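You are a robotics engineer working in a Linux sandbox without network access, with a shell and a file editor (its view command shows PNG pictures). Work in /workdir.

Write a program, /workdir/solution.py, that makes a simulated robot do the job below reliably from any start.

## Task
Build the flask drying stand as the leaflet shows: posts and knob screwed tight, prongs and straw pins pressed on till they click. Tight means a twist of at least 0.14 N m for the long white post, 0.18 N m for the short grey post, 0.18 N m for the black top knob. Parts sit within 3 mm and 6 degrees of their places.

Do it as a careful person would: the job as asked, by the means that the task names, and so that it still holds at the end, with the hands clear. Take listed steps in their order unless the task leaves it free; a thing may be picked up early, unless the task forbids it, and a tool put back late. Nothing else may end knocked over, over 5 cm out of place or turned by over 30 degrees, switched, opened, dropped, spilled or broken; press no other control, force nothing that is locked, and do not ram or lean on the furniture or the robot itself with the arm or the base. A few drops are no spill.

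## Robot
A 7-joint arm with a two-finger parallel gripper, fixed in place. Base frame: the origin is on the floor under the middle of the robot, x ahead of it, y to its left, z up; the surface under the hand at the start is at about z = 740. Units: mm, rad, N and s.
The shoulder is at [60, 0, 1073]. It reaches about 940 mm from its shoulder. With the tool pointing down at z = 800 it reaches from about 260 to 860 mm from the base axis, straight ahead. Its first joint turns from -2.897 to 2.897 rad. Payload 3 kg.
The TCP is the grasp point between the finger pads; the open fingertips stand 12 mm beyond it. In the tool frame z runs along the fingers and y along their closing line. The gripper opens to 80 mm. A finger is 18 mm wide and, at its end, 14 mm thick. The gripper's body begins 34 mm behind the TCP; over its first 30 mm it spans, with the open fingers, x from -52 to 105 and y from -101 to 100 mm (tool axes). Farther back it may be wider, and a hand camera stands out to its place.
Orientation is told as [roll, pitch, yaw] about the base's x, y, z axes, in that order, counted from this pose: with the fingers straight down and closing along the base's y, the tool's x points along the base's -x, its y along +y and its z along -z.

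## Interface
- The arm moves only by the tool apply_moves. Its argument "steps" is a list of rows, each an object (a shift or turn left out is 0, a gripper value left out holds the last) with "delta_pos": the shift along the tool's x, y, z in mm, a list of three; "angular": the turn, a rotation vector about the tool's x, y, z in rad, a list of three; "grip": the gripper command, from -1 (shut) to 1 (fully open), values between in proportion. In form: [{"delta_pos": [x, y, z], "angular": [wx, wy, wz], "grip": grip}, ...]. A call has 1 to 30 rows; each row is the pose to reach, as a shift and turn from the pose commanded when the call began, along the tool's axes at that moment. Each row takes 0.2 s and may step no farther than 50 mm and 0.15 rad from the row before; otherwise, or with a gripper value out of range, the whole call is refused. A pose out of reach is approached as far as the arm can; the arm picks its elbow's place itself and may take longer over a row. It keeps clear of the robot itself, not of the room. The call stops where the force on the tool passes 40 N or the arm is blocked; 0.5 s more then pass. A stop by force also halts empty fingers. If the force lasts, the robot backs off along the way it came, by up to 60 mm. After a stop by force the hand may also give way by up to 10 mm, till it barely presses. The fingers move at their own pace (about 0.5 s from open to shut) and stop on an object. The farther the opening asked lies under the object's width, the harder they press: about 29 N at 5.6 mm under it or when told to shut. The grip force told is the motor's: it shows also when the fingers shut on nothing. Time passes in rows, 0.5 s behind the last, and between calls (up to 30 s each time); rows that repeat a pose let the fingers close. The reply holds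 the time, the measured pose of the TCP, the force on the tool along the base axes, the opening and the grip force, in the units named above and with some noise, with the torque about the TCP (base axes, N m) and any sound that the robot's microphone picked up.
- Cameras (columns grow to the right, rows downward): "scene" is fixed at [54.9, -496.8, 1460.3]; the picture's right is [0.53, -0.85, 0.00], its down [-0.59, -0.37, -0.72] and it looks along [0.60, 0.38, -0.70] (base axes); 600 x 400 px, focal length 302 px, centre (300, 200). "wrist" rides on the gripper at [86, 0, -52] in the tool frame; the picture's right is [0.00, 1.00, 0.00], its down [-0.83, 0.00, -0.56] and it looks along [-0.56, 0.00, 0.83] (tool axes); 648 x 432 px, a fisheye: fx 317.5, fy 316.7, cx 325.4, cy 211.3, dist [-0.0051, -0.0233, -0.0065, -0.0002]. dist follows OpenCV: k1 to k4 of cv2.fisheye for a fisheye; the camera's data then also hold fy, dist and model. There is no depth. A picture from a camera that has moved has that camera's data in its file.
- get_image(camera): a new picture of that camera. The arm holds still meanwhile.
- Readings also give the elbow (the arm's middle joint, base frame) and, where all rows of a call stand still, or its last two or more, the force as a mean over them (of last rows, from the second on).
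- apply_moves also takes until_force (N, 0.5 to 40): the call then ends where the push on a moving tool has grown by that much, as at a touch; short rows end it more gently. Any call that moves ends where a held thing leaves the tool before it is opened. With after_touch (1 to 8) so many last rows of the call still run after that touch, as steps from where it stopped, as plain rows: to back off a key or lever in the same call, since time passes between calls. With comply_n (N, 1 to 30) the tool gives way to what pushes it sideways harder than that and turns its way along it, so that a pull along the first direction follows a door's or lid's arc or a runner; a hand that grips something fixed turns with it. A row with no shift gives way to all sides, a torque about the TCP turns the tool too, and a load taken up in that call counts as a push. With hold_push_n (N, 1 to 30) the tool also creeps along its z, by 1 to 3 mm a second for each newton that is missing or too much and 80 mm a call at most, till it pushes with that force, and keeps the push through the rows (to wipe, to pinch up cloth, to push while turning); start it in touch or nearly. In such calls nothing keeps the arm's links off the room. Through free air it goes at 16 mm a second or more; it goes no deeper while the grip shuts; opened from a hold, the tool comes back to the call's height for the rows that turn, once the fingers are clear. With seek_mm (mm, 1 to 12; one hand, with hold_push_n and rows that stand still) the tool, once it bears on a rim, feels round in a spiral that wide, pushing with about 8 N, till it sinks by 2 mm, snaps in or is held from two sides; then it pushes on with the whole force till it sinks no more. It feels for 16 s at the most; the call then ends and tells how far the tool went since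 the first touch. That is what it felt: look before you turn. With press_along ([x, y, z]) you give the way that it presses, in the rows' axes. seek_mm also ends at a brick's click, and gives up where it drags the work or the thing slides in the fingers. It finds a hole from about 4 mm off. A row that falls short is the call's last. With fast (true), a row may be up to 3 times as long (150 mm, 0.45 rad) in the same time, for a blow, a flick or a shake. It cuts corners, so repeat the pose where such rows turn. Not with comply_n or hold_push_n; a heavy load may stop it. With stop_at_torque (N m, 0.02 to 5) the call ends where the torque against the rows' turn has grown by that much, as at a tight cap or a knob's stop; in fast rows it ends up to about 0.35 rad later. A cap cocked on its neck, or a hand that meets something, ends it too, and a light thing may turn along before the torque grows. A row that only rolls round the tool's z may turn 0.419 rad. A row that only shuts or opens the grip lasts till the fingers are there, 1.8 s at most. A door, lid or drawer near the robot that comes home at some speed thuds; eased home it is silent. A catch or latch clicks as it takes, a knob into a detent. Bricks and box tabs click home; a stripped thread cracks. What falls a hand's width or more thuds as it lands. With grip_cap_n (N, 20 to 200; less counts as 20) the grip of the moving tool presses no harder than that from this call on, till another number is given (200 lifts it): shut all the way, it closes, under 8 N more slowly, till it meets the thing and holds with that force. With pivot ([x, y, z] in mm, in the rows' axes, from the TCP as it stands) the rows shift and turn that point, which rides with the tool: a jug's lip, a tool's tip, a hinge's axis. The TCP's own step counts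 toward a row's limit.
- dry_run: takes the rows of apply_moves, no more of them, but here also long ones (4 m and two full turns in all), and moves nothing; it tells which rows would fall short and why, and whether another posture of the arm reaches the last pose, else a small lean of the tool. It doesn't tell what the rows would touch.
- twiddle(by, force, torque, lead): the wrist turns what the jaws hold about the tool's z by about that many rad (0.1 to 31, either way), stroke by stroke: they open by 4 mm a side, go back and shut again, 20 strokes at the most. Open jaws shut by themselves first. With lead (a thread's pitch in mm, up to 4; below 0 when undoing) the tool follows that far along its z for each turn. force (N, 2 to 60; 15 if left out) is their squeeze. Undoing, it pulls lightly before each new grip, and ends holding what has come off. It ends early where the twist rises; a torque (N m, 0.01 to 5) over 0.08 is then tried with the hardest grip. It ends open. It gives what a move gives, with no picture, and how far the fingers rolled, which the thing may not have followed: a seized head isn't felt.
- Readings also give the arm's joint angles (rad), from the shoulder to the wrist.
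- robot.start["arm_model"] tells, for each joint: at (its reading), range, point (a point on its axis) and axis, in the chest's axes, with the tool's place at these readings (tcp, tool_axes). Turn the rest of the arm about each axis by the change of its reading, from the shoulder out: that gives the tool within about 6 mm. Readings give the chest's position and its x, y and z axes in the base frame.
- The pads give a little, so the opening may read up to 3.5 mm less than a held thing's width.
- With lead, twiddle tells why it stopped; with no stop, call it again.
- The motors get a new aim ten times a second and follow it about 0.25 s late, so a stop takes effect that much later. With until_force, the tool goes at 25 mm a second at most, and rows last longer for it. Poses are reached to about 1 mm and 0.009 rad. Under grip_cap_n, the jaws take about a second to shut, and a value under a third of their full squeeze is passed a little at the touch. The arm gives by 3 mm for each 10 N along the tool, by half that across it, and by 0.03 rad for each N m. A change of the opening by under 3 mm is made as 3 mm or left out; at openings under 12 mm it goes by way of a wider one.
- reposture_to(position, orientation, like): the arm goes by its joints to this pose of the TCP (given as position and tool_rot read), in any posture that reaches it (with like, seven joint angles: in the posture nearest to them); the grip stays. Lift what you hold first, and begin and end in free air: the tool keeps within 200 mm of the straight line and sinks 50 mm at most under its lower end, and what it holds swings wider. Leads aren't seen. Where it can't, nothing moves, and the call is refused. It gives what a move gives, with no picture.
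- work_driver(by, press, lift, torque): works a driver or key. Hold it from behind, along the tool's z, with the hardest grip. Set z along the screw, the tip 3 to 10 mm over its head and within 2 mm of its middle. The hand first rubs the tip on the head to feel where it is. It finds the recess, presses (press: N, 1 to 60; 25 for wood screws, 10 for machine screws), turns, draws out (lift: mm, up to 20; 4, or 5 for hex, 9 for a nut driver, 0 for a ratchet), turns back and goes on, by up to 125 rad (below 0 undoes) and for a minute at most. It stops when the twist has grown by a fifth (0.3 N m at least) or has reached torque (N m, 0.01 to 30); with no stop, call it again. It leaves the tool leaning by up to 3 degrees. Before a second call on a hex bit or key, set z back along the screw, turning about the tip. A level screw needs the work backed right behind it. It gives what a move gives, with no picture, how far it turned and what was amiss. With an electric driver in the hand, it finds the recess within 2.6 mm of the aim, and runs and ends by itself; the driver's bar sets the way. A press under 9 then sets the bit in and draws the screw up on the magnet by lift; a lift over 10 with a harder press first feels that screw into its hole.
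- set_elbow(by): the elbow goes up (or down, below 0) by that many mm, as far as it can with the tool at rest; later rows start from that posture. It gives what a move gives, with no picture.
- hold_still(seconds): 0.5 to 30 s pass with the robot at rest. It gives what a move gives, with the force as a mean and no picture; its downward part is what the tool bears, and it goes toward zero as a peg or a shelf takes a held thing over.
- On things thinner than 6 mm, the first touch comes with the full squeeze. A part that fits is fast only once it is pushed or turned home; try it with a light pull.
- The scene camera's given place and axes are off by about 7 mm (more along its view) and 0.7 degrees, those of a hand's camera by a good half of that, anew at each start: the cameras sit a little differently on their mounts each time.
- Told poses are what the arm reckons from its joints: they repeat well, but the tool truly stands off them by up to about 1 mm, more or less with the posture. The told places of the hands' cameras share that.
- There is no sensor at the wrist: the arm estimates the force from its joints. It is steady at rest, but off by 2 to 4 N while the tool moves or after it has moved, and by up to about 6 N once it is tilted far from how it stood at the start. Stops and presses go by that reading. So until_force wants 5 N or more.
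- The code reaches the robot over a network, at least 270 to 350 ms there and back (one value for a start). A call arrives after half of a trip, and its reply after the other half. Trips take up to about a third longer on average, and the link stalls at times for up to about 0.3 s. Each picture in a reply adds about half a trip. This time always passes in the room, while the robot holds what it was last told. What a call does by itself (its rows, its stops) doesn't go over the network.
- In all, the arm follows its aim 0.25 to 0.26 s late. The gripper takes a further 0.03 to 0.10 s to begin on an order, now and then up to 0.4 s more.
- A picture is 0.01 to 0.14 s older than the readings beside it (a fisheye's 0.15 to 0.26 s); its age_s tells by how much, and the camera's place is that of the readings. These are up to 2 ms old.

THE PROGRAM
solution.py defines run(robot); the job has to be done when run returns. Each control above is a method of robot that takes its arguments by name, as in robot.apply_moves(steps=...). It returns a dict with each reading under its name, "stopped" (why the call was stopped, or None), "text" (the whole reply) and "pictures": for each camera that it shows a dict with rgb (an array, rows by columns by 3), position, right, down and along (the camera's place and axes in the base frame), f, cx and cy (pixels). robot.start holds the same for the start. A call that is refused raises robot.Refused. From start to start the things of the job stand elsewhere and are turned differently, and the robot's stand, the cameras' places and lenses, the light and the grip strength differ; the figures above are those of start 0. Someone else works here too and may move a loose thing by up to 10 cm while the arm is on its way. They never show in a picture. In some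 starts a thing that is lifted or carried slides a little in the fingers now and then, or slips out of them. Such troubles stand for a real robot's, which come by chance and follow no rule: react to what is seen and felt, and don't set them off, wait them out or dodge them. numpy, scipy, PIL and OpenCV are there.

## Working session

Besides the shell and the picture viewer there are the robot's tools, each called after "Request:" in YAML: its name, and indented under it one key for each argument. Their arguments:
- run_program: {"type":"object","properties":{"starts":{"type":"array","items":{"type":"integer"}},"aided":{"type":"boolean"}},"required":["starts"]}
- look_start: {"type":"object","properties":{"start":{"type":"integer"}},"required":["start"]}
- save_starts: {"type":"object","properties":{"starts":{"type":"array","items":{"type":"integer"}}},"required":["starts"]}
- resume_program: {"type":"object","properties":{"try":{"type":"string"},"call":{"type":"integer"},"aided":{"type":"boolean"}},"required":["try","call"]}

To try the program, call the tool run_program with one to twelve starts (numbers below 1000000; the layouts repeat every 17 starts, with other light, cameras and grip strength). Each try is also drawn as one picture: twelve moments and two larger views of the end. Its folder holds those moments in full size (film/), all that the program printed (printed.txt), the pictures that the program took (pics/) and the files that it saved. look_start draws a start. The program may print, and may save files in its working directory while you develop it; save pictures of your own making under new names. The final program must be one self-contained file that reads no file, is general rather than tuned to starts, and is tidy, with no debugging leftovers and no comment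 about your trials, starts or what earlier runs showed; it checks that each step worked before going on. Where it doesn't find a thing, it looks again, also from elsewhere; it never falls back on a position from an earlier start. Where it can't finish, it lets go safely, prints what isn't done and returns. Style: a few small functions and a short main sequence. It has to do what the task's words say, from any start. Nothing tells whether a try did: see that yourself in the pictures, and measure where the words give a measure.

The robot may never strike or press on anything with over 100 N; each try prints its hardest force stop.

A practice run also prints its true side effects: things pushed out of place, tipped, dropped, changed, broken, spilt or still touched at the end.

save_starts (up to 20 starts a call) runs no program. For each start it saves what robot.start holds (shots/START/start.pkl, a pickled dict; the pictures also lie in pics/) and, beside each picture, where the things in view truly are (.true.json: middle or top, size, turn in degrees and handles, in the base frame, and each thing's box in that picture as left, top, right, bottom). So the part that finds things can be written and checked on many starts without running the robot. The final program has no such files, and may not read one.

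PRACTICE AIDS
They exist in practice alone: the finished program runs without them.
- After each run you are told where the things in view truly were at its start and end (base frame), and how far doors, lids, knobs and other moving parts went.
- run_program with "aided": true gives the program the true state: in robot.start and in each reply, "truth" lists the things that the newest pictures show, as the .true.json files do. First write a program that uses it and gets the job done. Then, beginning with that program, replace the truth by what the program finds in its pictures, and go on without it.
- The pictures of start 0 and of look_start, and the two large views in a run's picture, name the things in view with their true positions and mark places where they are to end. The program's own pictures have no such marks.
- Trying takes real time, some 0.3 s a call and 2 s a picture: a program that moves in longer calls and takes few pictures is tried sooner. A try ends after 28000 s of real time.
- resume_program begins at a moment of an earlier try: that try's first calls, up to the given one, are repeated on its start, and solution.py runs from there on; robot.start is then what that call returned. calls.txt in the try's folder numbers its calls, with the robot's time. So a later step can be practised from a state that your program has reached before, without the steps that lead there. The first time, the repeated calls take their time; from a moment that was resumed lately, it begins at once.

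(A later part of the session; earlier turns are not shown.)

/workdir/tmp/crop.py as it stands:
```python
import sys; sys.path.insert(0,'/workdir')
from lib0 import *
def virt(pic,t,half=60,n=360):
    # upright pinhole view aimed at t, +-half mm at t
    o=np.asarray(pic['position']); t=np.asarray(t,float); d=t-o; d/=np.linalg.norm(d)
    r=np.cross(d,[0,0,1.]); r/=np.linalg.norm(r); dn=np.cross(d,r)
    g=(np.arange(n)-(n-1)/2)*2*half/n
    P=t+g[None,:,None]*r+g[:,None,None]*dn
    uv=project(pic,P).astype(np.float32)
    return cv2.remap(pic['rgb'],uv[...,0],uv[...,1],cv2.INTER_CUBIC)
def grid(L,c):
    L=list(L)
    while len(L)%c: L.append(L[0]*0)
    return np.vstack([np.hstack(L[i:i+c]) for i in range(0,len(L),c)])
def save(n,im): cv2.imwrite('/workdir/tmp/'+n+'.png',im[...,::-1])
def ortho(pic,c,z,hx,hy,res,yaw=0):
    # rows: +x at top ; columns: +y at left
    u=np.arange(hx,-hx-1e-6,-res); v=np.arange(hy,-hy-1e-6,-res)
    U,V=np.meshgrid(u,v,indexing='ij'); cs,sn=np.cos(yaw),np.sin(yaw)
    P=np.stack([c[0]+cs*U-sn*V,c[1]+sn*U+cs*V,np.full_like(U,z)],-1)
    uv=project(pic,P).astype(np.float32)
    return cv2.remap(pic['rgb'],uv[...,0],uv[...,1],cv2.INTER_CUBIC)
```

View /workdir/tmp/a.png

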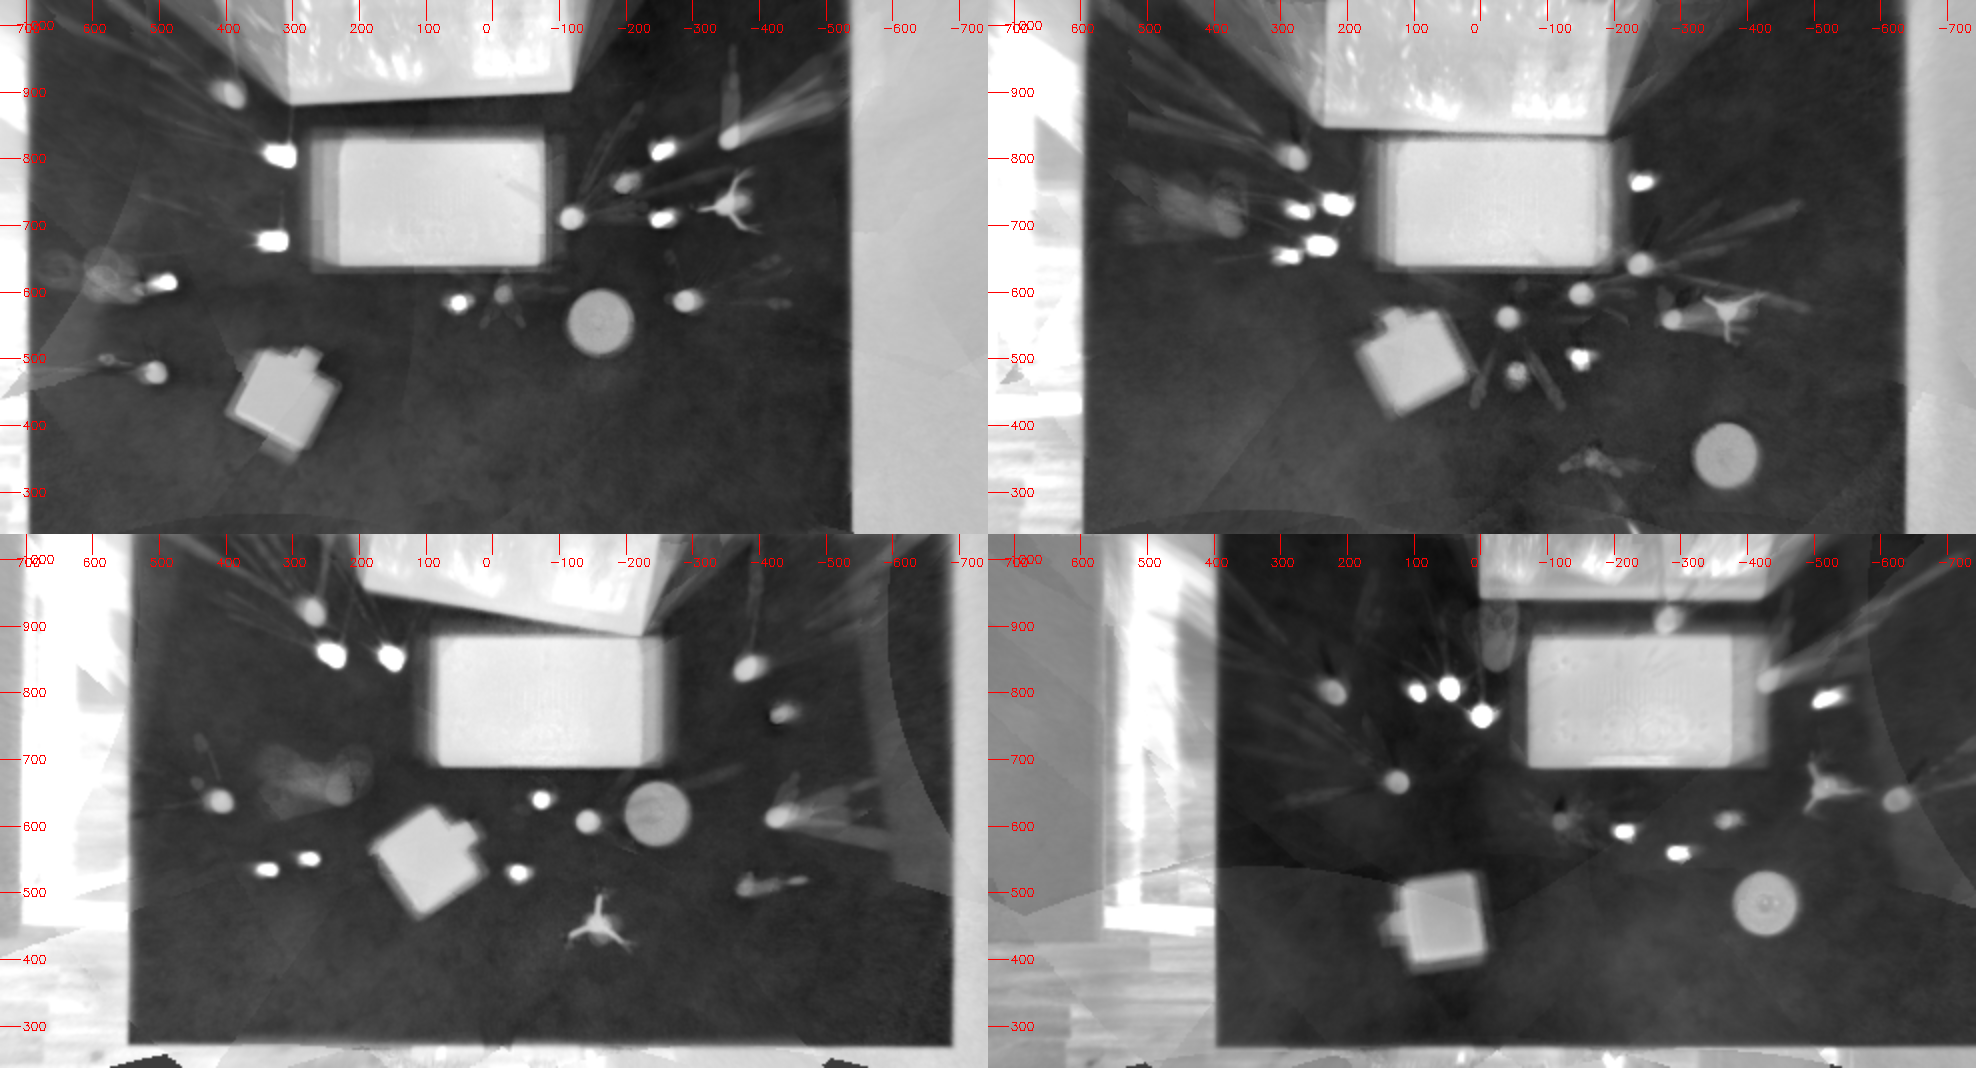

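```bash
cd /workdir && ls && ls src tmp runs && cat src/a_shapes.py
```

```text
arm0.py
arm1.py
lib0.py
pics
runs
shots
solution.py
src
start0
tmp
runs:
002_start1
003_start0
004_start0
005_start0
006_start0
007_start0
008_start0
009_start0
010_start0
011_start1
011_start10
011_start11
011_start12
011_start2
011_start3
011_start4
011_start5
011_start6
011_start7
011_start8
011_start9
013_start0
013_start17
013_start34
013_start51
014_start34

src:
a_shapes.py
b_vision.py

tmp:
a.png
b.png
ba.py
cal0.npy
crop.py
dv.py
m0.npy
m1.npy
m1.py
m10.npy
m11.npy
m12.npy
m2.npy
m2.py
m3.npy
m4.npy
m5.npy
m6.npy
m7.npy
m8.npy
m9.npy
mont.py
ov.py
p0.png
p1.png
p10.png
p11.png
p12.png
p13.png
p14.png
p15.png
p2.png
p3.png
p4.png
p5.png
p6.png
p7.png
p8.png
p9.png
pm.py
sc0.png
sc1.png
sc2.png
st.py
t1.py
t2.py
t3.py
t4.py
t5.py
wr0.png
wr1.png
wr2.png
"""Builds the flask drying stand from its loose parts, guided by the wrist camera and by feel.

Lengths are in mm, angles in rad. A tool pose is (x, y, z, yaw, pitch); a frame is a 4 x 4 matrix.
"""
from dataclasses import dataclass, field
from itertools import product

import cv2
import numpy as np
from scipy import ndimage
from scipy.optimize import least_squares
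from scipy.spatial.transform import Rotation

TABLE = 740.0
SHOULDER = np.array([60.0, 0.0, 1073.0])
FINGERS_DOWN = np.diag([-1.0, 1.0, -1.0, 1.0])


class Trouble(Exception):
    """Something did not go as planned."""


# ---------------------------------------------------------------- frames

def frames(rows):
    """One frame for each row of (x, y, z, yaw, pitch, roll)."""
    result = np.tile(np.eye(4), (len(rows), 1, 1))
    result[:, :3, :3] = Rotation.from_euler("ZYX", rows[:, 3:]).as_matrix()
    result[:, :3, 3] = rows[:, :3]
    return result


def frame(x=0.0, y=0.0, z=0.0, yaw=0.0, pitch=0.0, roll=0.0):
    return frames(np.array([[x, y, z, yaw, pitch, roll]], float))[0]


def tool_frame(pose):
    return frame(*pose) @ FINGERS_DOWN


def apply(matrix, points):
    """Moves points by a frame, or by each of a stack of frames."""
    shift = matrix[:3, 3] if matrix.ndim == 2 else matrix[:, None, :3, 3]
    return np.asarray(points) @ matrix[..., :3, :3].swapaxes(-1, -2) + shift


def heading(matrix):
    return np.arctan2(matrix[1, 0], matrix[0, 0])


def wrap(angle, period=2 * np.pi):
    return (angle + period / 2) % period - period / 2


def grid(*axes):
    return np.stack(np.meshgrid(*axes, indexing="ij"), -1).reshape(-1, len(axes)).astype(float)


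# ---------------------------------------------------------------- shapes, as convex pieces

def lathe(*profile):
    """A piece turned about z from (radius, height) pairs."""
    turn = np.linspace(0, 2 * np.pi, 32, endpoint=False)
    return np.vstack([np.c_[r * np.cos(turn), r * np.sin(turn), np.full(32, z)] for r, z in profile])


def slab(xs, ys, zs, rounding=0.0):
    corners = grid((xs[0] + rounding, xs[1] - rounding), (ys[0] + rounding, ys[1] - rounding), zs)
    return (corners[:, None] + lathe((rounding, 0))[::2]).reshape(-1, 3) if rounding else corners


def wire(start, end, radius):
    ball = np.array([d for d in product((-1, 0, 1), repeat=3) if any(d)])
    ball = radius * ball / np.linalg.norm(ball, axis=1)[:, None]
    return np.vstack([ball + start, ball + end])


def thrice(piece):
    return [apply(frame(yaw=k * 2 * np.pi / 3), piece) for k in range(3)]


@dataclass(eq=False)
class Kind:
    name: str
    colour: str
    body: list                                    # pieces whose outline shows well
    chrome: list = field(default_factory=list)    # pieces that mirror their surroundings
    marks: list = field(default_factory=list)     # flat dark patches
    period: float = 0.0                           # turn after which it looks the same; 0 if round
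    grip: tuple = (0.0, 0.0, 0.0)                 # where the fingers take it
    width: float = 0.0                            # its thickness there
    count: int = 1


def post(shoulder):
    return dict(body=[lathe((14, 0), (14, 13), (11, 17.5)), lathe((11, 14), (11, shoulder - 0.5))],
                chrome=[lathe((4, shoulder), (4, shoulder + 32))], grip=(0, 0, shoulder + 1), width=22)


BASE = Kind("base", "light", [slab((-84.7, 84.7), (-149.4, 149.4), (0, 37.2), 6.3)], period=2 * np.pi,
            marks=[slab((-17.8, 16), (y - 1.05, y + 1.05), (37.9,)) for y in range(-54, 55, 9)])
LEAFLET = Kind("leaflet", "light", [np.vstack([grid((0, 130), (-195, 195), (0,)), grid((130,), (-195, 195), (280,))])],
               period=2 * np.pi)
TRAY = Kind("drip tray", "light",
            [np.vstack([slab((-55.2, 55.2), (-61, 61), (17,), 8.5), slab((-53.3, 53.3), (-59.5, 59.5), (3,), 8.5)]),
             slab((-80.2, -54), (-15, 15), (1, 19), 1)], period=2 * np.pi, grip=(-68, 0, 17), width=30)
LONG_POST = Kind("long white post", "light", **post(78))
GREY_POST = Kind("short grey post", "dark", **post(52))
DISH = Kind("lid dish", "green", [lathe((43.3, 0), (48.1, 9.3)), lathe((13, 0), (13, 20))], marks=[lathe((4.4, 20))],
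            grip=(0, 0, 17), width=26)
HANGER = Kind("seal hanger", "light", [lathe((13, 0), (13, 20))] + thrice(wire((-13, 0, 3), (-40.5, 0, 3), 1.8))
              + thrice(wire((-40.5, 0, 3), (-48.5, 0, 16.6), 1.8)), marks=[lathe((4.4, 20))], period=2 * np.pi / 3,
              grip=(0, 0, 20.5), width=26)
KNOB = Kind("top knob", "dark", [lathe((15.2, 0), (16, 16), (12, 21.5))], grip=(0, 0, 15), width=32)
CUP = Kind("brush cup", "green", [lathe((23, 0), (23, 71.5))], grip=(0, 0, 60), width=46)
PIN = Kind("straw pin", "orange", [lathe((11, 0), (11.4, 15.3), (3, 20))], [lathe((2, 20), (2, 100))],
           grip=(0, 0, 85), width=4, count=2)
PRONG = Kind("flask prong", "light", [lathe((14.8, 0), (15, 12.7), (7, 18))],
             [lathe((6, 18), (6, 127)), lathe((4, 127), (4, 139))], grip=(0, 0, 118), width=12, count=4)
TIP = Kind("prong tip", "lime", [lathe((9.6, 0), (10.3, 6), (10.3, 16), (6.6, 21.8), (3, 24))],
           grip=(0, 0, 14), width=21, count=4)
PARTS = (TRAY, LONG_POST, DISH, GREY_POST, HANGER, KNOB, CUP, PIN, PRONG, TIP)

# Each colour against the table, as log red/green, log blue/green and log brightness.
COLOURS = {"light": (0.18, -0.13, 0.4), "dark": (0.12, -0.09, -0.4), "green": (-0.1, -0.34, 0.0),
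           "lime": (-0.25, -1.0, 0.0), "orange": (0.7, -0.65, 0.0)}


@dataclass(eq=False)
class Thing:
    kind: Kind
    frame: np.ndarray

    @property
    def at(self):
        return self.frame[:3, 3]

    def pieces(self):
        return [apply(self.frame, piece) for piece in self.kind.body + self.kind.chrome]
```

```bash
cd /workdir && cat src/b_vision.py && cat tmp/dv.py
```

```text
# ---------------------------------------------------------------- seeing

OPPONENTS = np.array([[1, 0, 0], [-1, -1, 1], [0, 1, 0]], np.float32)    # red - green, blue - green, green


class View:
    """One picture of the wrist camera, with the pixels that are free to look through."""

    def __init__(self, picture, tool, opening, mount):
        self.light = cv2.GaussianBlur(picture["rgb"].astype(np.float32), (0, 0), 0.7) + 12
        self.colour = np.log(self.light) @ OPPONENTS
        self.centre = np.array([picture["cx"], picture["cy"]])
        self.focal = np.array([picture["f"], picture["fy"]])
        self.dist = np.r_[np.asarray(picture["dist"])[::-1], 1]
        self.told = np.eye(4)
        self.told[:3, :3] = Rotation.from_matrix(np.c_[picture["right"], picture["down"], picture["along"]]).as_matrix()
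        self.told[:3, 3] = picture["position"]
        self.tool = tool
        self.set_mount(mount)
        rows, columns = np.indices(self.light.shape[:2])
        self.free = (np.hypot(columns - self.centre[0], rows - self.centre[1]) < self.focal[0]).astype(np.uint8)
        self.free[[0, 1, -2, -1]] = 0
        pad = grid((-10, 10), (0, 15), (13, -10))
        knuckle = np.vstack([grid((-11, 11), (7, 17), (0,)), grid((-15, 15), (10, 45), (-28, -45))])
        self.hide(apply(tool, (piece + [0, opening / 2, 0]) * [1, side, 1]) for piece in (pad, knuckle) for side in (-1, 1))

    def set_mount(self, mount):
        self.inverse = np.linalg.inv(self.told @ frame(*mount))

    def project(self, points):
        local = apply(self.inverse, points)
        radius = np.hypot(local[..., 0], local[..., 1]) + 1e-9
        angle = np.minimum(np.arctan2(radius, local[..., 2]), 1.3)
        scale = angle * np.polyval(self.dist, angle ** 2) / radius
        return self.centre + self.focal * local[..., :2] * scale[..., None]

    def read(self, image, pixels):
        flat = pixels.reshape(-1, pixels.shape[-2], 2).astype(np.float32)
        return cv2.remap(image, flat, None, cv2.INTER_LINEAR).reshape(pixels.shape[:-1] + image.shape[2:])

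    def flatten(self, points):
        local = apply(self.inverse, points)
        return local[:, :2] / np.maximum(local[:, 2:], 1.0)

    def rim(self, piece, spacing):
        """Points all round the silhouette of a convex piece, so many pixels apart, and the way along it."""
        corners = piece[cv2.convexHull(self.flatten(piece).astype(np.float32), returnPoints=False).ravel()]
        corners = np.vstack([corners, corners[:1]])
        run = np.r_[0, np.cumsum(np.linalg.norm(np.diff(self.project(corners), axis=0), axis=1) + 1e-9)]
        stops = np.linspace(0, run[-1], max(8, int(run[-1] / spacing)) * 2 + 1)[1::2]
        side = np.searchsorted(run, stops) - 1
        along = corners[side + 1] - corners[side]
        return corners[side] + along * ((stops - run[side]) / np.diff(run)[side])[:, None], along

    def covers(self, piece, points):
        hull = cv2.convexHull(self.flatten(piece).astype(np.float32))[:, 0]
        edge = np.roll(hull, -1, 0) - hull
        offset = self.flatten(points)[:, None] - hull
        inward = (edge[:, 0] * offset[..., 1] - edge[:, 1] * offset[..., 0]) / (np.hypot(*edge.T) + 1e-12)
        return inward.min(1) > -0.003

    def hide(self, pieces):
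        for piece in pieces:
            polygon = np.round(self.project(self.rim(piece, 3)[0])).astype(np.int32)
            cv2.fillPoly(self.free, [polygon], 0)

    def outline(self, thing, spacing=3, marks=True):
        """The visible edge points of a thing, their outward normals in the picture, and which belong to marks."""
        pieces = thing.pieces()
        marks = [apply(thing.frame, mark) for mark in thing.kind.marks if marks]
        found = []
        for piece in pieces[:len(thing.kind.body)] + marks:
            points, along = self.rim(piece, spacing)
            is_mark = any(piece is mark for mark in marks)
            others = [] if is_mark else [other for other in pieces if other is not piece]
            keep = ~np.any([self.covers(other, points) for other in others] + [np.zeros(len(points))], 0)
            found.append(np.c_[points, along, np.full(len(points), is_mark)][keep])
        points, along, is_mark = np.hsplit(np.vstack(found), [3, 6])
        pixels = self.project(points)
        normals = (self.project(points + 1e-3 * along) - pixels)[:, ::-1] * [1, -1]
        normals /= np.linalg.norm(normals, axis=1)[:, None] + 1e-12
        keep = self.read(self.free, np.stack([pixels + 2 * normals, pixels - 2 * normals])).all(0)
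        return points[keep], normals[keep], is_mark[keep, 0] > 0

    def step(self, pixels, normals, gap):
        """The change of colour from just outside an edge to just inside it."""
        return self.read(self.colour, pixels - gap * normals) - self.read(self.colour, pixels + gap * normals)


def any_edge(step, is_mark):
    """How plainly a change of colour shows an edge; marks must be darker inside."""
    return np.where(is_mark, -step[..., 2], np.linalg.norm(step * [4, 4, 1], axis=-1))


def table_edge(step, is_mark):
    """The same against the table, which is bluer than everything on it."""
    return np.where(is_mark, -step[..., 2], 2.5 * (step[..., 0] - step[..., 1]))


def scores(thing, views, motions, cue, slack):
    """For each motion of the thing, the share of its outline that lies within slack (mm) of an edge."""
    found = []
    for view in views:
        gap = max(1.5, slack * view.focal[0] / np.linalg.norm(apply(view.inverse, thing.at)))
        points, normals, is_mark = view.outline(thing, max(3, gap), marks=slack < 1.5)
        if len(points):
            found.append(np.tanh(cue(view.step(view.project(apply(motions, points)), normals, gap), is_mark) / 0.3))
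    return np.hstack(found + [np.zeros((len(motions), 4))]).mean(1)


def quality(thing, views, cue=table_edge):
    return scores(thing, views, np.eye(4)[None], cue, 0)[0]


def search(thing, views, spans, pivot=None, cue=table_edge):
    """Moves the thing to its best match within spans (x, y, z, yaw, pitch, roll) about the pivot frame."""
    spans = np.array(spans, float)
    while spans[:3].max() > 2:
        about = frame(*thing.at) if pivot is None else pivot
        motions = about @ frames(grid(*[np.linspace(-s, s, 9) if s else [0] for s in spans])) @ np.linalg.inv(about)
        thing.frame = motions[np.argmax(scores(thing, views, motions, cue, spans[:3].max() / 6))] @ thing.frame
        spans /= 3


def edges_near(view, thing, reach):
    """For each outline point, the best edge within so many pixels: (points, normals, pixels, weights)."""
    points, normals, is_mark = view.outline(thing, 2)
    if not len(points):
        return points, normals, normals, np.zeros(0)
    offsets = np.arange(-reach - 0.75, reach + 0.8, 0.25)
    pixels = view.project(points)
    across = view.read(view.light, pixels + offsets[:, None, None] * normals)
    power = any_edge((across[:-6] - across[6:]) / (across.mean(0) + 1) @ OPPONENTS, is_mark)
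    offsets = offsets[3:-3]
    best = np.argmax(power * np.exp(-0.3 * (offsets[:, None] / reach) ** 2), 0)
    weights = np.clip(power[best, np.arange(len(best))] / 0.3, 0, 1) * (np.abs(offsets[best]) < reach)
    return points, normals, pixels + offsets[best, None] * normals, weights


def misses(view, edges, motion):
    points, normals, pixels, weights = edges
    return ((view.project(apply(motion, points)) - pixels) * normals).sum(1) * weights


def solve(residuals, scale):
    """Robust least squares, with a weak pull toward zero; scale is each unknown's likely size."""
    scale = np.array(scale, float)
    return scale * least_squares(lambda q: np.r_[residuals(q * scale), 0.3 * q], 0 * scale, loss="soft_l1", f_scale=0.4).x


def refine(thing, views, spans, pivot=None):
    """Fits the outline to the nearest edges to a fraction of a pixel."""
    for reach in (3, 2):
        about = frame(*thing.at) if pivot is None else pivot
        edges = [edges_near(view, thing, reach) for view in views]

        def motion(shift):
            return about @ frame(*shift) @ np.linalg.inv(about)

        best = solve(lambda shift: np.hstack([misses(v, e, motion(shift)) for v, e in zip(views, edges)]), spans)
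        thing.frame = motion(best) @ thing.frame


def on_table(kind, span):
    """Spans for a thing that can only slide and turn on the table."""
    size = np.abs(np.vstack(kind.body)[:, :2]).max()
    return span, span, 0, min(0.4, span / size) if kind.period else 0, 0, 0


def locate(thing, views, span):
    search(thing, views, on_table(thing.kind, span))
    refine(thing, views, on_table(thing.kind, 3))
    return quality(thing, views)


def calibrate(base, views):
    """Finds how the camera truly sits on its mount from views of the base, and corrects the base."""
    alone = [Thing(BASE, base.frame) for _ in views]
    for view, thing in zip(views, alone):
        search(thing, [view], (12, 12, 12, 0, 0, 0))
        refine(thing, [view], (3, 3, 3, 0.02, 0.02, 0.02))
    for _ in range(2):
        edges = [edges_near(view, thing, 2) for view, thing in zip(views, alone)]

        def residuals(unknown):
            for view in views:
                view.set_mount(unknown[:6])
            moved = base.frame @ frame(*unknown[6:])
            return np.hstack([misses(v, e, moved @ np.linalg.inv(t.frame)) for v, e, t in zip(views, edges, alone)])

        best = solve(residuals, (4, 4, 4, 0.01, 0.01, 0.01, 4, 4, 0, 0.02))
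        residuals(best)
        base.frame = base.frame @ frame(*best[6:])
        alone = [Thing(BASE, base.frame) for _ in views]
    return best[:6]


class TableMap:
    """The colours that the views agree on in a plane just above the table."""

    xs, ys = np.arange(240, 1040, 3.0), np.arange(-740, 740, 3.0)

    def __init__(self, views, height):
        points = grid(self.xs, self.ys, [TABLE + height]).reshape(len(self.xs), -1, 3)
        total = seen = 0
        for view in views:
            pixels = view.project(points)
            free = view.read(view.free, pixels) > 0
            colour = view.read(view.colour, pixels)
            total = total + free[..., None] * (colour - np.median(colour[free], 0))
            seen = seen + free
        self.warmth = (total[..., 0] - total[..., 1]) / np.maximum(seen, 1)

    def spots(self, radius):
        """Places where a patch of about this radius is less blue than its surroundings, the plainest first."""
        inner, smooth = (cv2.GaussianBlur(self.warmth, (0, 0), radius * k / 3) for k in (0.45, 0.2))
        ring = lathe(((1.3 * radius + 9) / 3, 0))[::3, :2].round()
        lift = inner - np.median([ndimage.shift(smooth, way, order=0, mode="nearest") for way in ring], 0)
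        i, j = np.nonzero((lift == ndimage.maximum_filter(lift, int(radius / 2) | 1)) & (lift > 0.025))
        return [(self.xs[i[k]], self.ys[j[k]]) for k in np.argsort(-lift[i, j])]


def colour_of(thing, views):
    steps = [view.step(view.project(p[~m]), n[~m], 2.5) for view in views for p, n, m in [view.outline(thing)] if (~m).any()]
    step = np.median(np.vstack(steps), 0) if steps else np.zeros(3)
    return min(COLOURS, key=lambda name: np.linalg.norm((step - COLOURS[name]) * [1, 1, 0.15]))
import sys,pickle,json,glob,importlib,os
sys.path.insert(0,'/workdir/tmp')
src=''.join(open(f).read() for f in sorted(glob.glob('/workdir/src/[a-y]_*.py')))
exec(compile(src,'all','exec'))
from crop import save, grid as tile
from st import truth
np.set_printoptions(precision=2,suppress=True,linewidth=200)
def tool_of(p):
    A=np.c_[p['right'],p['down'],p['along']]; C=np.array([[0,1,0],[-0.8290,0,-0.5592],[-0.5592,0,0.8290]]).T
    T=np.eye(4); T[:3,:3]=Rotation.from_matrix(A@C.T).as_matrix(); T[:3,3]=np.array(p['position'])-T[:3,:3]@[86,0,-52]; return T
def mkview(p,mount=np.zeros(6),w=80):
    v=View(p,tool_of(p),w,mount); v.rgb=p['rgb']; return v
def loadpic(f):
    j=json.load(open(f.replace('.png','.json'))); j['rgb']=cv2.imread(f)[...,::-1].copy(); return j
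def zoom(v,things,n=420,half=None,edges=False):
    P=np.vstack(things[0].pieces()[:len(things[0].kind.body)]); uv=v.project(P); c=(uv.min(0)+uv.max(0))/2; half=half or (uv.max(0)-uv.min(0)).max()/2*1.25+4
    s=n/2/half; M=np.array([[-s,0,n/2+s*c[0]],[0,-s,n/2+s*c[1]]])
    im=cv2.warpAffine(v.rgb,M,(n,n),flags=cv2.INTER_CUBIC)
    for t in things:
        p,nn,m=v.outline(t,half/25)
        for q in v.project(p): cv2.circle(im,tuple(np.round((M@[*q,1])*16).astype(int)),18,(255,0,0),-1,cv2.LINE_AA,4)
    return im
def overlay(v,things):
    im=v.rgb.copy(); im[v.free==0]//=2
    for t in things:
        for q in v.project(v.outline(t)[0]): 
            x,y=np.round(q).astype(int)
            if 0<=x<648 and 0<=y<432: im[y,x]=(255,0,0)
    return im[::-1,::-1].copy()
from scipy.spatial import cKDTree
def measure(v,t,reach=2.5):
    p,n,px,w=edges_near(v,t,reach); k=w>0.5; return px[k],n[k]
def icp(v,t,obs):
    px,n0=obs
    if not len(px): return np.zeros(0)
    p,n,m=v.outline(t,1); uv=v.project(p); d,i=cKDTree(np.c_[uv,3*n]).query(np.c_[px,3*n0]); return np.clip(((uv[i]-px)*n[i]).sum(1),-4,4)
def survey_of(s):
    m=np.load(f'/workdir/tmp/m{s}.npy'); P=pickle.load(open(f'/workdir/runs/011_start{s}/P.pkl','rb'))
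    return [mkview(p,m[:6]) for p in P],Thing(BASE,frame(m[6],m[7],740,m[8]))
```

```bash
cd /workdir && cat arm1.py && cat tmp/st.py tmp/crop.py tmp/t1.py tmp/t5.py && cat solution.py | tail -120
```

```text
def show(tag, r):
    print('--',tag,'t',r['time'],'p',r['position'],'rot',r['tool_rot'],'F',r['force'],'w',r['grip_width'],'j7',r['joint angles'][6], 'j3',r['joint angles'][2])
    known=('time','position','tool_rot','force:','wrist_torque','grip_width','grasp_force','joint angles','elbow','joints allow','chest','mean force')
    for l in r['text'].split('\n'):
        if not l.startswith(known): print('      |',l)
    return r
def RR(yaw=0,pitch=0): return rot_of([0,pitch,yaw])
def gw(w): return float(np.clip(w/40-1,-1,1))
class Arm:
    def __init__(s, robot):
        s.r = robot; s.g = 1.0 if robot.start['grasp_force']<5 else -1; s.note(robot.start)
        if s.g>0: s.g=gw(robot.start['grip_width'])
    def note(s, rep):
        s.last = rep; s.p = np.array(rep['position'],float); s.R = rot_of(rep['tool_rot']); return rep
    def path(s, way, step=48, hold=1, **kw):
        "way: list of (p,R)"
        poses=[]; p,R=s.p,s.R
        for q,Q in way:
            q=np.asarray(q,float); Q=R if Q is None else Q
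            w=Rot.from_matrix(R.T@Q).as_rotvec(); n=max(1,int(np.ceil(max(np.linalg.norm(q-p)/step,np.linalg.norm(w)/0.14))))
            poses+=[(p+(q-p)*i/n,R@Rot.from_rotvec(w*i/n).as_matrix()) for i in range(1,n+1)]; p,R=q,Q
        poses+=[poses[-1]]*hold
        while poses:
            st=[dict(delta_pos=(s.R.T@(q-s.p)).tolist(),angular=Rot.from_matrix(s.R.T@Q).as_rotvec().tolist(),grip=s.g) for q,Q in poses[:20]]
            poses=poses[20:]
            s.note(s.r.apply_moves(steps=st,**kw))
            if s.last['stopped']: break
        return s.last
    def go(s,p,R=None,**kw): return s.path([(p,R)],**kw)
    def fine(s,p,R=None):
        R=s.R if R is None else R
        s.go(p,R,hold=2); 
        if np.linalg.norm(s.p-p)>0.4: s.go(p,R,hold=2)
        return s.last
    def rel(s,rows,**kw):
        st=[dict(delta_pos=list(map(float,r[:3])),angular=[0,0,float(r[3]) if len(r)>3 else 0],grip=s.g) for r in rows]
        return s.note(s.r.apply_moves(steps=st,**kw))
    def grip(s,g,**kw):
        s.g=g; return s.rel([(0,0,0)],**kw)
    def turn(s,by,**kw):
        n=int(np.ceil(abs(by)/0.4)); return s.rel([(0,0,0,by*(i+1)/n) for i in range(n)],**kw)
def truth(a,name,near=None):
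    near=a.p if near is None else near
    T=[t for t in a.r.get_image(camera='wrist').get('truth',[]) if name in t['name']]
    if T:
        t=min(T,key=lambda t:np.linalg.norm(np.array(t['centre'][:2])-near[:2])); print('   TRUTH',t['name'],t['centre'],t['yaw'],t['tilt'],t['foot_top_z']); return t
def pick(a,xy,z,w,yaw=0,pitch=0,top=1000):
    R=RR(yaw,pitch); a.g=gw(w)
    a.path([([*a.p[:2],max(a.p[2],top)],None),([*xy,top],R),([*xy,z+30],R)])
    a.fine([*xy,z],R); show('shut',a.grip(-1))
def carry(a,p,R=None,top=1000):
    a.path([([*a.p[:2],top],None),([*p[:2],top],R),([*p[:2],p[2]+10],R)]); return a.fine(p,R)
def touch(a,d,f=6,**kw):
    n=int(np.ceil(d/4)); v=a.R.T@[0,0,-1.]
    return a.rel([v*d*(i+1)/n for i in range(n)],until_force=f,**kw)
def screw(a,name,w,strokes):
    for k in range(strokes):
        a.grip(gw(w)); a.turn(-3.0-a.last['joint angles'][6]+0.2); a.grip(-1); show('turn',a.turn(4.6)); truth(a,name)
    a.grip(gw(w)); a.turn(-a.last['joint angles'][6])
B=np.array([723.3,-20.0]); S=B+[41.5,0]
from crop import *
import json
def truth(s):
    T={}
    for f in ('scene','wrist'):
        for t in json.load(open(f'/workdir/shots/{s%17}/pics/000_{f}.true.json'))['things']: T[(t['name'],tuple(t['centre']))]=t
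    return list(T.values())
if __name__=='__main__':
  np.set_printoptions(precision=2,suppress=True,linewidth=200)
  Z={'green prong tip':752,'brush cup':790,'green lid dish':744,'flask prong':749,'straw pin':750,'long white post':780,'short grey post':765,'white drip tray':744,'black top knob':752,'seal hanger':750}
  acc={}
  for s in range(1,13):
    P=pickle.load(open(f'../runs/011_start{s}/P.pkl','rb')); T=truth(s); tabs=[]
    for p in P[:6]:
        im=np.log(cv2.GaussianBlur(p['rgb'].astype(np.float32),(0,0),1)+8)
        g=np.stack(np.meshgrid(np.arange(350,900,20),np.arange(-500,500,20),[740.]),-1).reshape(-1,3); uv=project(p,g); ok=(abs(uv[:,0]-324)<280)&(uv[:,1]>10)&(uv[:,1]<280); u=uv[ok].astype(int)
        v=im[u[:,1],u[:,0]]; f=np.stack([v[:,0]-v[:,1],v[:,2]-v[:,1],v[:,1]],1); tab=np.median(f,0); tabs.append(np.r_[tab,np.percentile(f[:,1]-f[:,0],[30,95]),np.percentile(f[:,2],[5,95])])
        for t in T:
            c=np.array([*t['centre'][:2],Z[t['name']]]); 
            if 'dish' in t['name']: c[0]-=30
            u=project(p,c).astype(int)
            if abs(u[0]-324)<250 and 10<u[1]<270:
                v=im[u[1],u[0]]; acc.setdefault(t["name"],[]).append([v[0]-v[1]-tab[0],v[2]-v[1]-tab[1],v[1]-tab[2]])
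    print(s,np.mean(tabs,0),len(T))
  for k,v in acc.items(): v=np.array(v); print(k,len(v),np.percentile(v,[3,25,50,75,97],axis=0).T.ravel())
import sys; sys.path.insert(0,'/workdir')
from lib0 import *
def virt(pic,t,half=60,n=360):
    # upright pinhole view aimed at t, +-half mm at t
    o=np.asarray(pic['position']); t=np.asarray(t,float); d=t-o; d/=np.linalg.norm(d)
    r=np.cross(d,[0,0,1.]); r/=np.linalg.norm(r); dn=np.cross(d,r)
    g=(np.arange(n)-(n-1)/2)*2*half/n
    P=t+g[None,:,None]*r+g[:,None,None]*dn
    uv=project(pic,P).astype(np.float32)
    return cv2.remap(pic['rgb'],uv[...,0],uv[...,1],cv2.INTER_CUBIC)
def grid(L,c):
    L=list(L)
    while len(L)%c: L.append(L[0]*0)
    return np.vstack([np.hstack(L[i:i+c]) for i in range(0,len(L),c)])
def save(n,im): cv2.imwrite('/workdir/tmp/'+n+'.png',im[...,::-1])
def ortho(pic,c,z,hx,hy,res,yaw=0):
    # rows: +x at top ; columns: +y at left
    u=np.arange(hx,-hx-1e-6,-res); v=np.arange(hy,-hy-1e-6,-res)
    U,V=np.meshgrid(u,v,indexing='ij'); cs,sn=np.cos(yaw),np.sin(yaw)
    P=np.stack([c[0]+cs*U-sn*V,c[1]+sn*U+cs*V,np.full_like(U,z)],-1)
    uv=project(pic,P).astype(np.float32)
    return cv2.remap(pic['rgb'],uv[...,0],uv[...,1],cv2.INTER_CUBIC)
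from dv import *
import time
for s in range(1,13):
    P=pickle.load(open(f'../runs/011_start{s}/P.pkl','rb')); V=[mkview(p) for p in P]; t=time.time()
    sp=TableMap(V,38).spots(140); C=[Thing(BASE,frame(*p,740)) for p in sp][:3]
    for c in C: search(c,V[:6],on_table(BASE,60))
    q=[quality(c,V[:6]) for c in C]; B=C[np.argmax(q)]
    m=calibrate(B,V[6:]+V[4:5]); print(s,sp[0],np.round(q,2),m*[1,1,1,1000,1000,1000],B.at,np.degrees(heading(B.frame)).round(2),round(time.time()-t,1),round(quality(B,V[6:]),2)); np.save(f'm{s}.npy',np.r_[m,B.at[:2],heading(B.frame)])
from dv import *
L=[]
for s in (1,4,6,10):
    V,B=survey_of(s); M=TableMap(V,0); im=np.clip(60+M.warmth*450,0,255).astype(np.uint8)[::-1,::-1]; im=cv2.cvtColor(cv2.resize(im,None,fx=2,fy=2),cv2.COLOR_GRAY2RGB)
    for x in range(300,1040,100): r=int((M.xs[-1]-x)/1.5); cv2.line(im,(0,r),(20,r),(255,0,0)); cv2.putText(im,str(x),(22,r+4),0,0.4,(255,0,0))
    for y in range(-700,740,100): c=int((M.ys[-1]-y)/1.5); cv2.line(im,(c,0),(c,20),(255,0,0)); cv2.putText(im,str(y),(c-10,32),0,0.4,(255,0,0))
    L.append(im)
save('a',tile(L,2))
V,B=survey_of(1); save('b',tile([V[i].rgb[::-1,::-1] for i in (3,5,7,8)]+[v.rgb[::-1,::-1] for v in survey_of(10)[0][3:6:2]],3))
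    return r
def RR(yaw=0,pitch=0): return rot_of([0,pitch,yaw])
def gw(w): return float(np.clip(w/40-1,-1,1))
class Arm:
    def __init__(s, robot):
        s.r = robot; s.g = 1.0 if robot.start['grasp_force']<5 else -1; s.note(robot.start)
        if s.g>0: s.g=gw(robot.start['grip_width'])
    def note(s, rep):
        s.last = rep; s.p = np.array(rep['position'],float); s.R = rot_of(rep['tool_rot']); return rep
    def path(s, way, step=48, hold=1, **kw):
        "way: list of (p,R)"
        poses=[]; p,R=s.p,s.R
        for q,Q in way:
            q=np.asarray(q,float); Q=R if Q is None else Q
            w=Rot.from_matrix(R.T@Q).as_rotvec(); n=max(1,int(np.ceil(max(np.linalg.norm(q-p)/step,np.linalg.norm(w)/0.14))))
            poses+=[(p+(q-p)*i/n,R@Rot.from_rotvec(w*i/n).as_matrix()) for i in range(1,n+1)]; p,R=q,Q
        poses+=[poses[-1]]*hold
        while poses:
            st=[dict(delta_pos=(s.R.T@(q-s.p)).tolist(),angular=Rot.from_matrix(s.R.T@Q).as_rotvec().tolist(),grip=s.g) for q,Q in poses[:20]]
            poses=poses[20:]
            s.note(s.r.apply_moves(steps=st,**kw))
            if s.last['stopped']: break
        return s.last
    def go(s,p,R=None,**kw): return s.path([(p,R)],**kw)
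    def fine(s,p,R=None):
        R=s.R if R is None else R
        s.go(p,R,hold=2); 
        if np.linalg.norm(s.p-p)>0.4: s.go(p,R,hold=2)
        return s.last
    def rel(s,rows,**kw):
        st=[dict(delta_pos=list(map(float,r[:3])),angular=[0,0,float(r[3]) if len(r)>3 else 0],grip=s.g) for r in rows]
        return s.note(s.r.apply_moves(steps=st,**kw))
    def grip(s,g,**kw):
        s.g=g; return s.rel([(0,0,0)],**kw)
    def turn(s,by,**kw):
        n=int(np.ceil(abs(by)/0.4)); return s.rel([(0,0,0,by*(i+1)/n) for i in range(n)],**kw)
def truth(a,name,near=None):
    near=a.p if near is None else near
    T=[t for t in a.r.get_image(camera='wrist').get('truth',[]) if name in t['name']]
    if T:
        t=min(T,key=lambda t:np.linalg.norm(np.array(t['centre'][:2])-near[:2])); print('   TRUTH',t['name'],t['centre'],t['yaw'],t['tilt'],t['foot_top_z']); return t
def pick(a,xy,z,w,yaw=0,pitch=0,top=1000):
    R=RR(yaw,pitch); a.g=gw(w)
    a.path([([*a.p[:2],max(a.p[2],top)],None),([*xy,top],R),([*xy,z+30],R)])
    a.fine([*xy,z],R); show('shut',a.grip(-1))
def carry(a,p,R=None,top=1000):
    a.path([([*a.p[:2],top],None),([*p[:2],top],R),([*p[:2],p[2]+10],R)]); return a.fine(p,R)
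def touch(a,d,f=6,**kw):
    n=int(np.ceil(d/4)); v=a.R.T@[0,0,-1.]
    return a.rel([v*d*(i+1)/n for i in range(n)],until_force=f,**kw)
def screw(a,name,w,strokes):
    for k in range(strokes):
        a.grip(gw(w)); a.turn(-3.0-a.last['joint angles'][6]+0.2); a.grip(-1); show('turn',a.turn(4.6)); truth(a,name)
    a.grip(gw(w)); a.turn(-a.last['joint angles'][6])
B=np.array([723.3,-20.0]); S=B+[41.5,0]
def sh(tag,r):
    known=('time','position','tool_rot','force:','wrist_torque','grip_width','grasp_force','joint angles','elbow','joints allow','chest')
    ex=[l for l in r['text'].split('\n') if not l.startswith(known)]
    print(tag,r['time'],r['position'],r['force'],r['wrist_torque'][2],'w',r['grip_width'],r['grasp_force'],'j3 %.1f j7 %.2f'%(r['joint angles'][2],r['joint angles'][6]),'|'.join(ex)[:230]); return r
show=sh
def down(a,z,f=10,step=1.5):
    d=a.p[2]-z; n=int(np.ceil(d/step)); v=a.R.T@[0,0,-1.]
    return sh('down',a.rel([v*d*(i+1)/n for i in range(n)],until_force=f))
def fit(a,xy,z0,z1,R,top):
    carry(a,np.array([*xy,z0+3]),R,top=top); a.r.get_image(camera='wrist')
    down(a,z1-2)
def away(a,w,top):
    sh('open',a.grip(gw(w))); a.go([*a.p[:2],top])
def spin(a,name,w):
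    sh('press',a.rel([(0,0,0)]*3,hold_push_n=6))
    for k in range(4):
        a.grip(gw(w)); a.turn(-3.2-a.last['joint angles'][6]); a.grip(-1)
        n=12; sh('turn',a.rel([(0,0,0.08*(i+1),0.4*(i+1)) for i in range(n)])); truth(a,name)
    a.grip(gw(w)); a.turn(-a.last['joint angles'][6])
    for k in range(2):
        sh('twiddle',a.note(a.r.twiddle(by=6,lead=1.25,torque=0.25))); truth(a,name)
    a.g=gw(w); a.grip(a.g); a.go([*a.p[:2],1060]); a.go(a.p,RR())
def tower(a,off):
    T=S+off
    pick(a,(624,-439),740+79,40); fit(a,T,790+79,782+79,RR(),1000); spin(a,'long',40)
    pick(a,(539,-73),740+17,40); fit(a,T,888+17,856+17,RR(),1000); away(a,40,1000); truth(a,'dish')
    pick(a,(650,-209),740+53,40); fit(a,T,888+53,880+53,RR(),1030); spin(a,'grey',40)
    y=np.radians(48); h=np.array([741.6,-319])+12*np.array([-np.sin(y),np.cos(y)])
    pick(a,h,740+20.5,40,yaw=y-np.radians(30),top=1040); fit(a,T,960+20.5,928+20.5,RR(0),1040); away(a,40,1060); truth(a,'hanger')
    a.go([450,-130,1060]); a.go([430,-130,880],hold=2); k=truth(a,'knob')
    pick(a,k['centre'][:2],740+15,46,top=880); fit(a,T,960+15,952+15,RR(),1060); spin(a,'knob',46); truth(a,'hanger')
def small(a,off):
    R=RR(0,-0.45)
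    pick(a,(781,181),740+60,62,pitch=-0.45); fit(a,B+off+[-48,0],790+60,778+60,R,1000); away(a,62,1000); truth(a,'cup')
    for xy,v in (((671,197),56),((718,249),-56)):
        pick(a,xy,740+85,24); fit(a,B+off+[-56.7,v],791+85,778+85,RR(),1020); truth(a,'pin')
        for f in (8,16,26): sh('push%d'%f,a.rel([(0,0,0)]*4,hold_push_n=f))
        truth(a,'pin'); away(a,24,1020); truth(a,'pin')
    C=[(45,112),(-44.3,112),(45,-112),(-44.3,-112)]
    for xy,c in zip(((578,171),(787,279),(539,-266),(487,-398)),C):
        pick(a,xy,740+118,30,top=1050); fit(a,B+off+c,791.5+118,778+118,RR(-np.sign(c[1])*np.pi/2),1070); truth(a,'prong')
        for f in (8,16,26): sh('push%d'%f,a.rel([(0,0,0)]*4,hold_push_n=f))
        truth(a,'prong'); away(a,30,1050); truth(a,'prong'); a.go(a.p,RR())
    for xy,c in zip(((548,51),(721,297),(649,-299)),C):
        pick(a,xy,740+14,36,top=1000); fit(a,B+off+c,917+14,905+14,RR(-np.sign(c[1])*np.pi/2),1000); truth(a,'tip')
        for f in (8,16): sh('push%d'%f,a.rel([(0,0,0)]*4,hold_push_n=f))
        truth(a,'tip'); away(a,36,1000); truth(a,'tip'); a.go(a.p,RR())

def run(robot):
    st=dict(robot.start)
    if 'position' not in st: st=robot.hold_still(seconds=0.5); robot.start=st
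    a=Arm(robot); T=S
    pick(a,(365.3,-123.1),740+15,46,top=880); fit(a,T+[0,1],960+15,952+15,RR(),1060)
    sh('press',a.rel([(0,0,0)]*3,hold_push_n=6))
    def tq(tag):
        v=[robot.hold_still(seconds=0.5)['wrist_torque'][2] for i in range(5)]; print(tag,v)
    for t in (0.3,0.3,0.3,0.4,0.5,0.6,0.8,1.2):
        r=a.note(a.r.twiddle(by=25 if t==0.3 else 3,lead=1.25,torque=t)); sh('twiddle %.2f'%t,r); print(r['text'][-300:].replace('\n','|')); truth(a,'hanger'); truth(a,'grey'); truth(a,'long'); truth(a,'knob')
    a.g=gw(44); a.grip(a.g); tq('open'); a.grip(-1); tq('shut')
    for k in range(4): sh('turn',a.turn(0.1)); tq('t')
    a.grip(gw(44)); tq('open'); truth(a,'hanger'); truth(a,'grey'); truth(a,'long')
    a.grip(-1)
    for k in range(8): sh('unturn',a.turn(-0.03)); tq('t')
    a.grip(gw(44)); tq('open'); truth(a,'hanger'); truth(a,'grey'); truth(a,'long')
    print('\n'*30)
```

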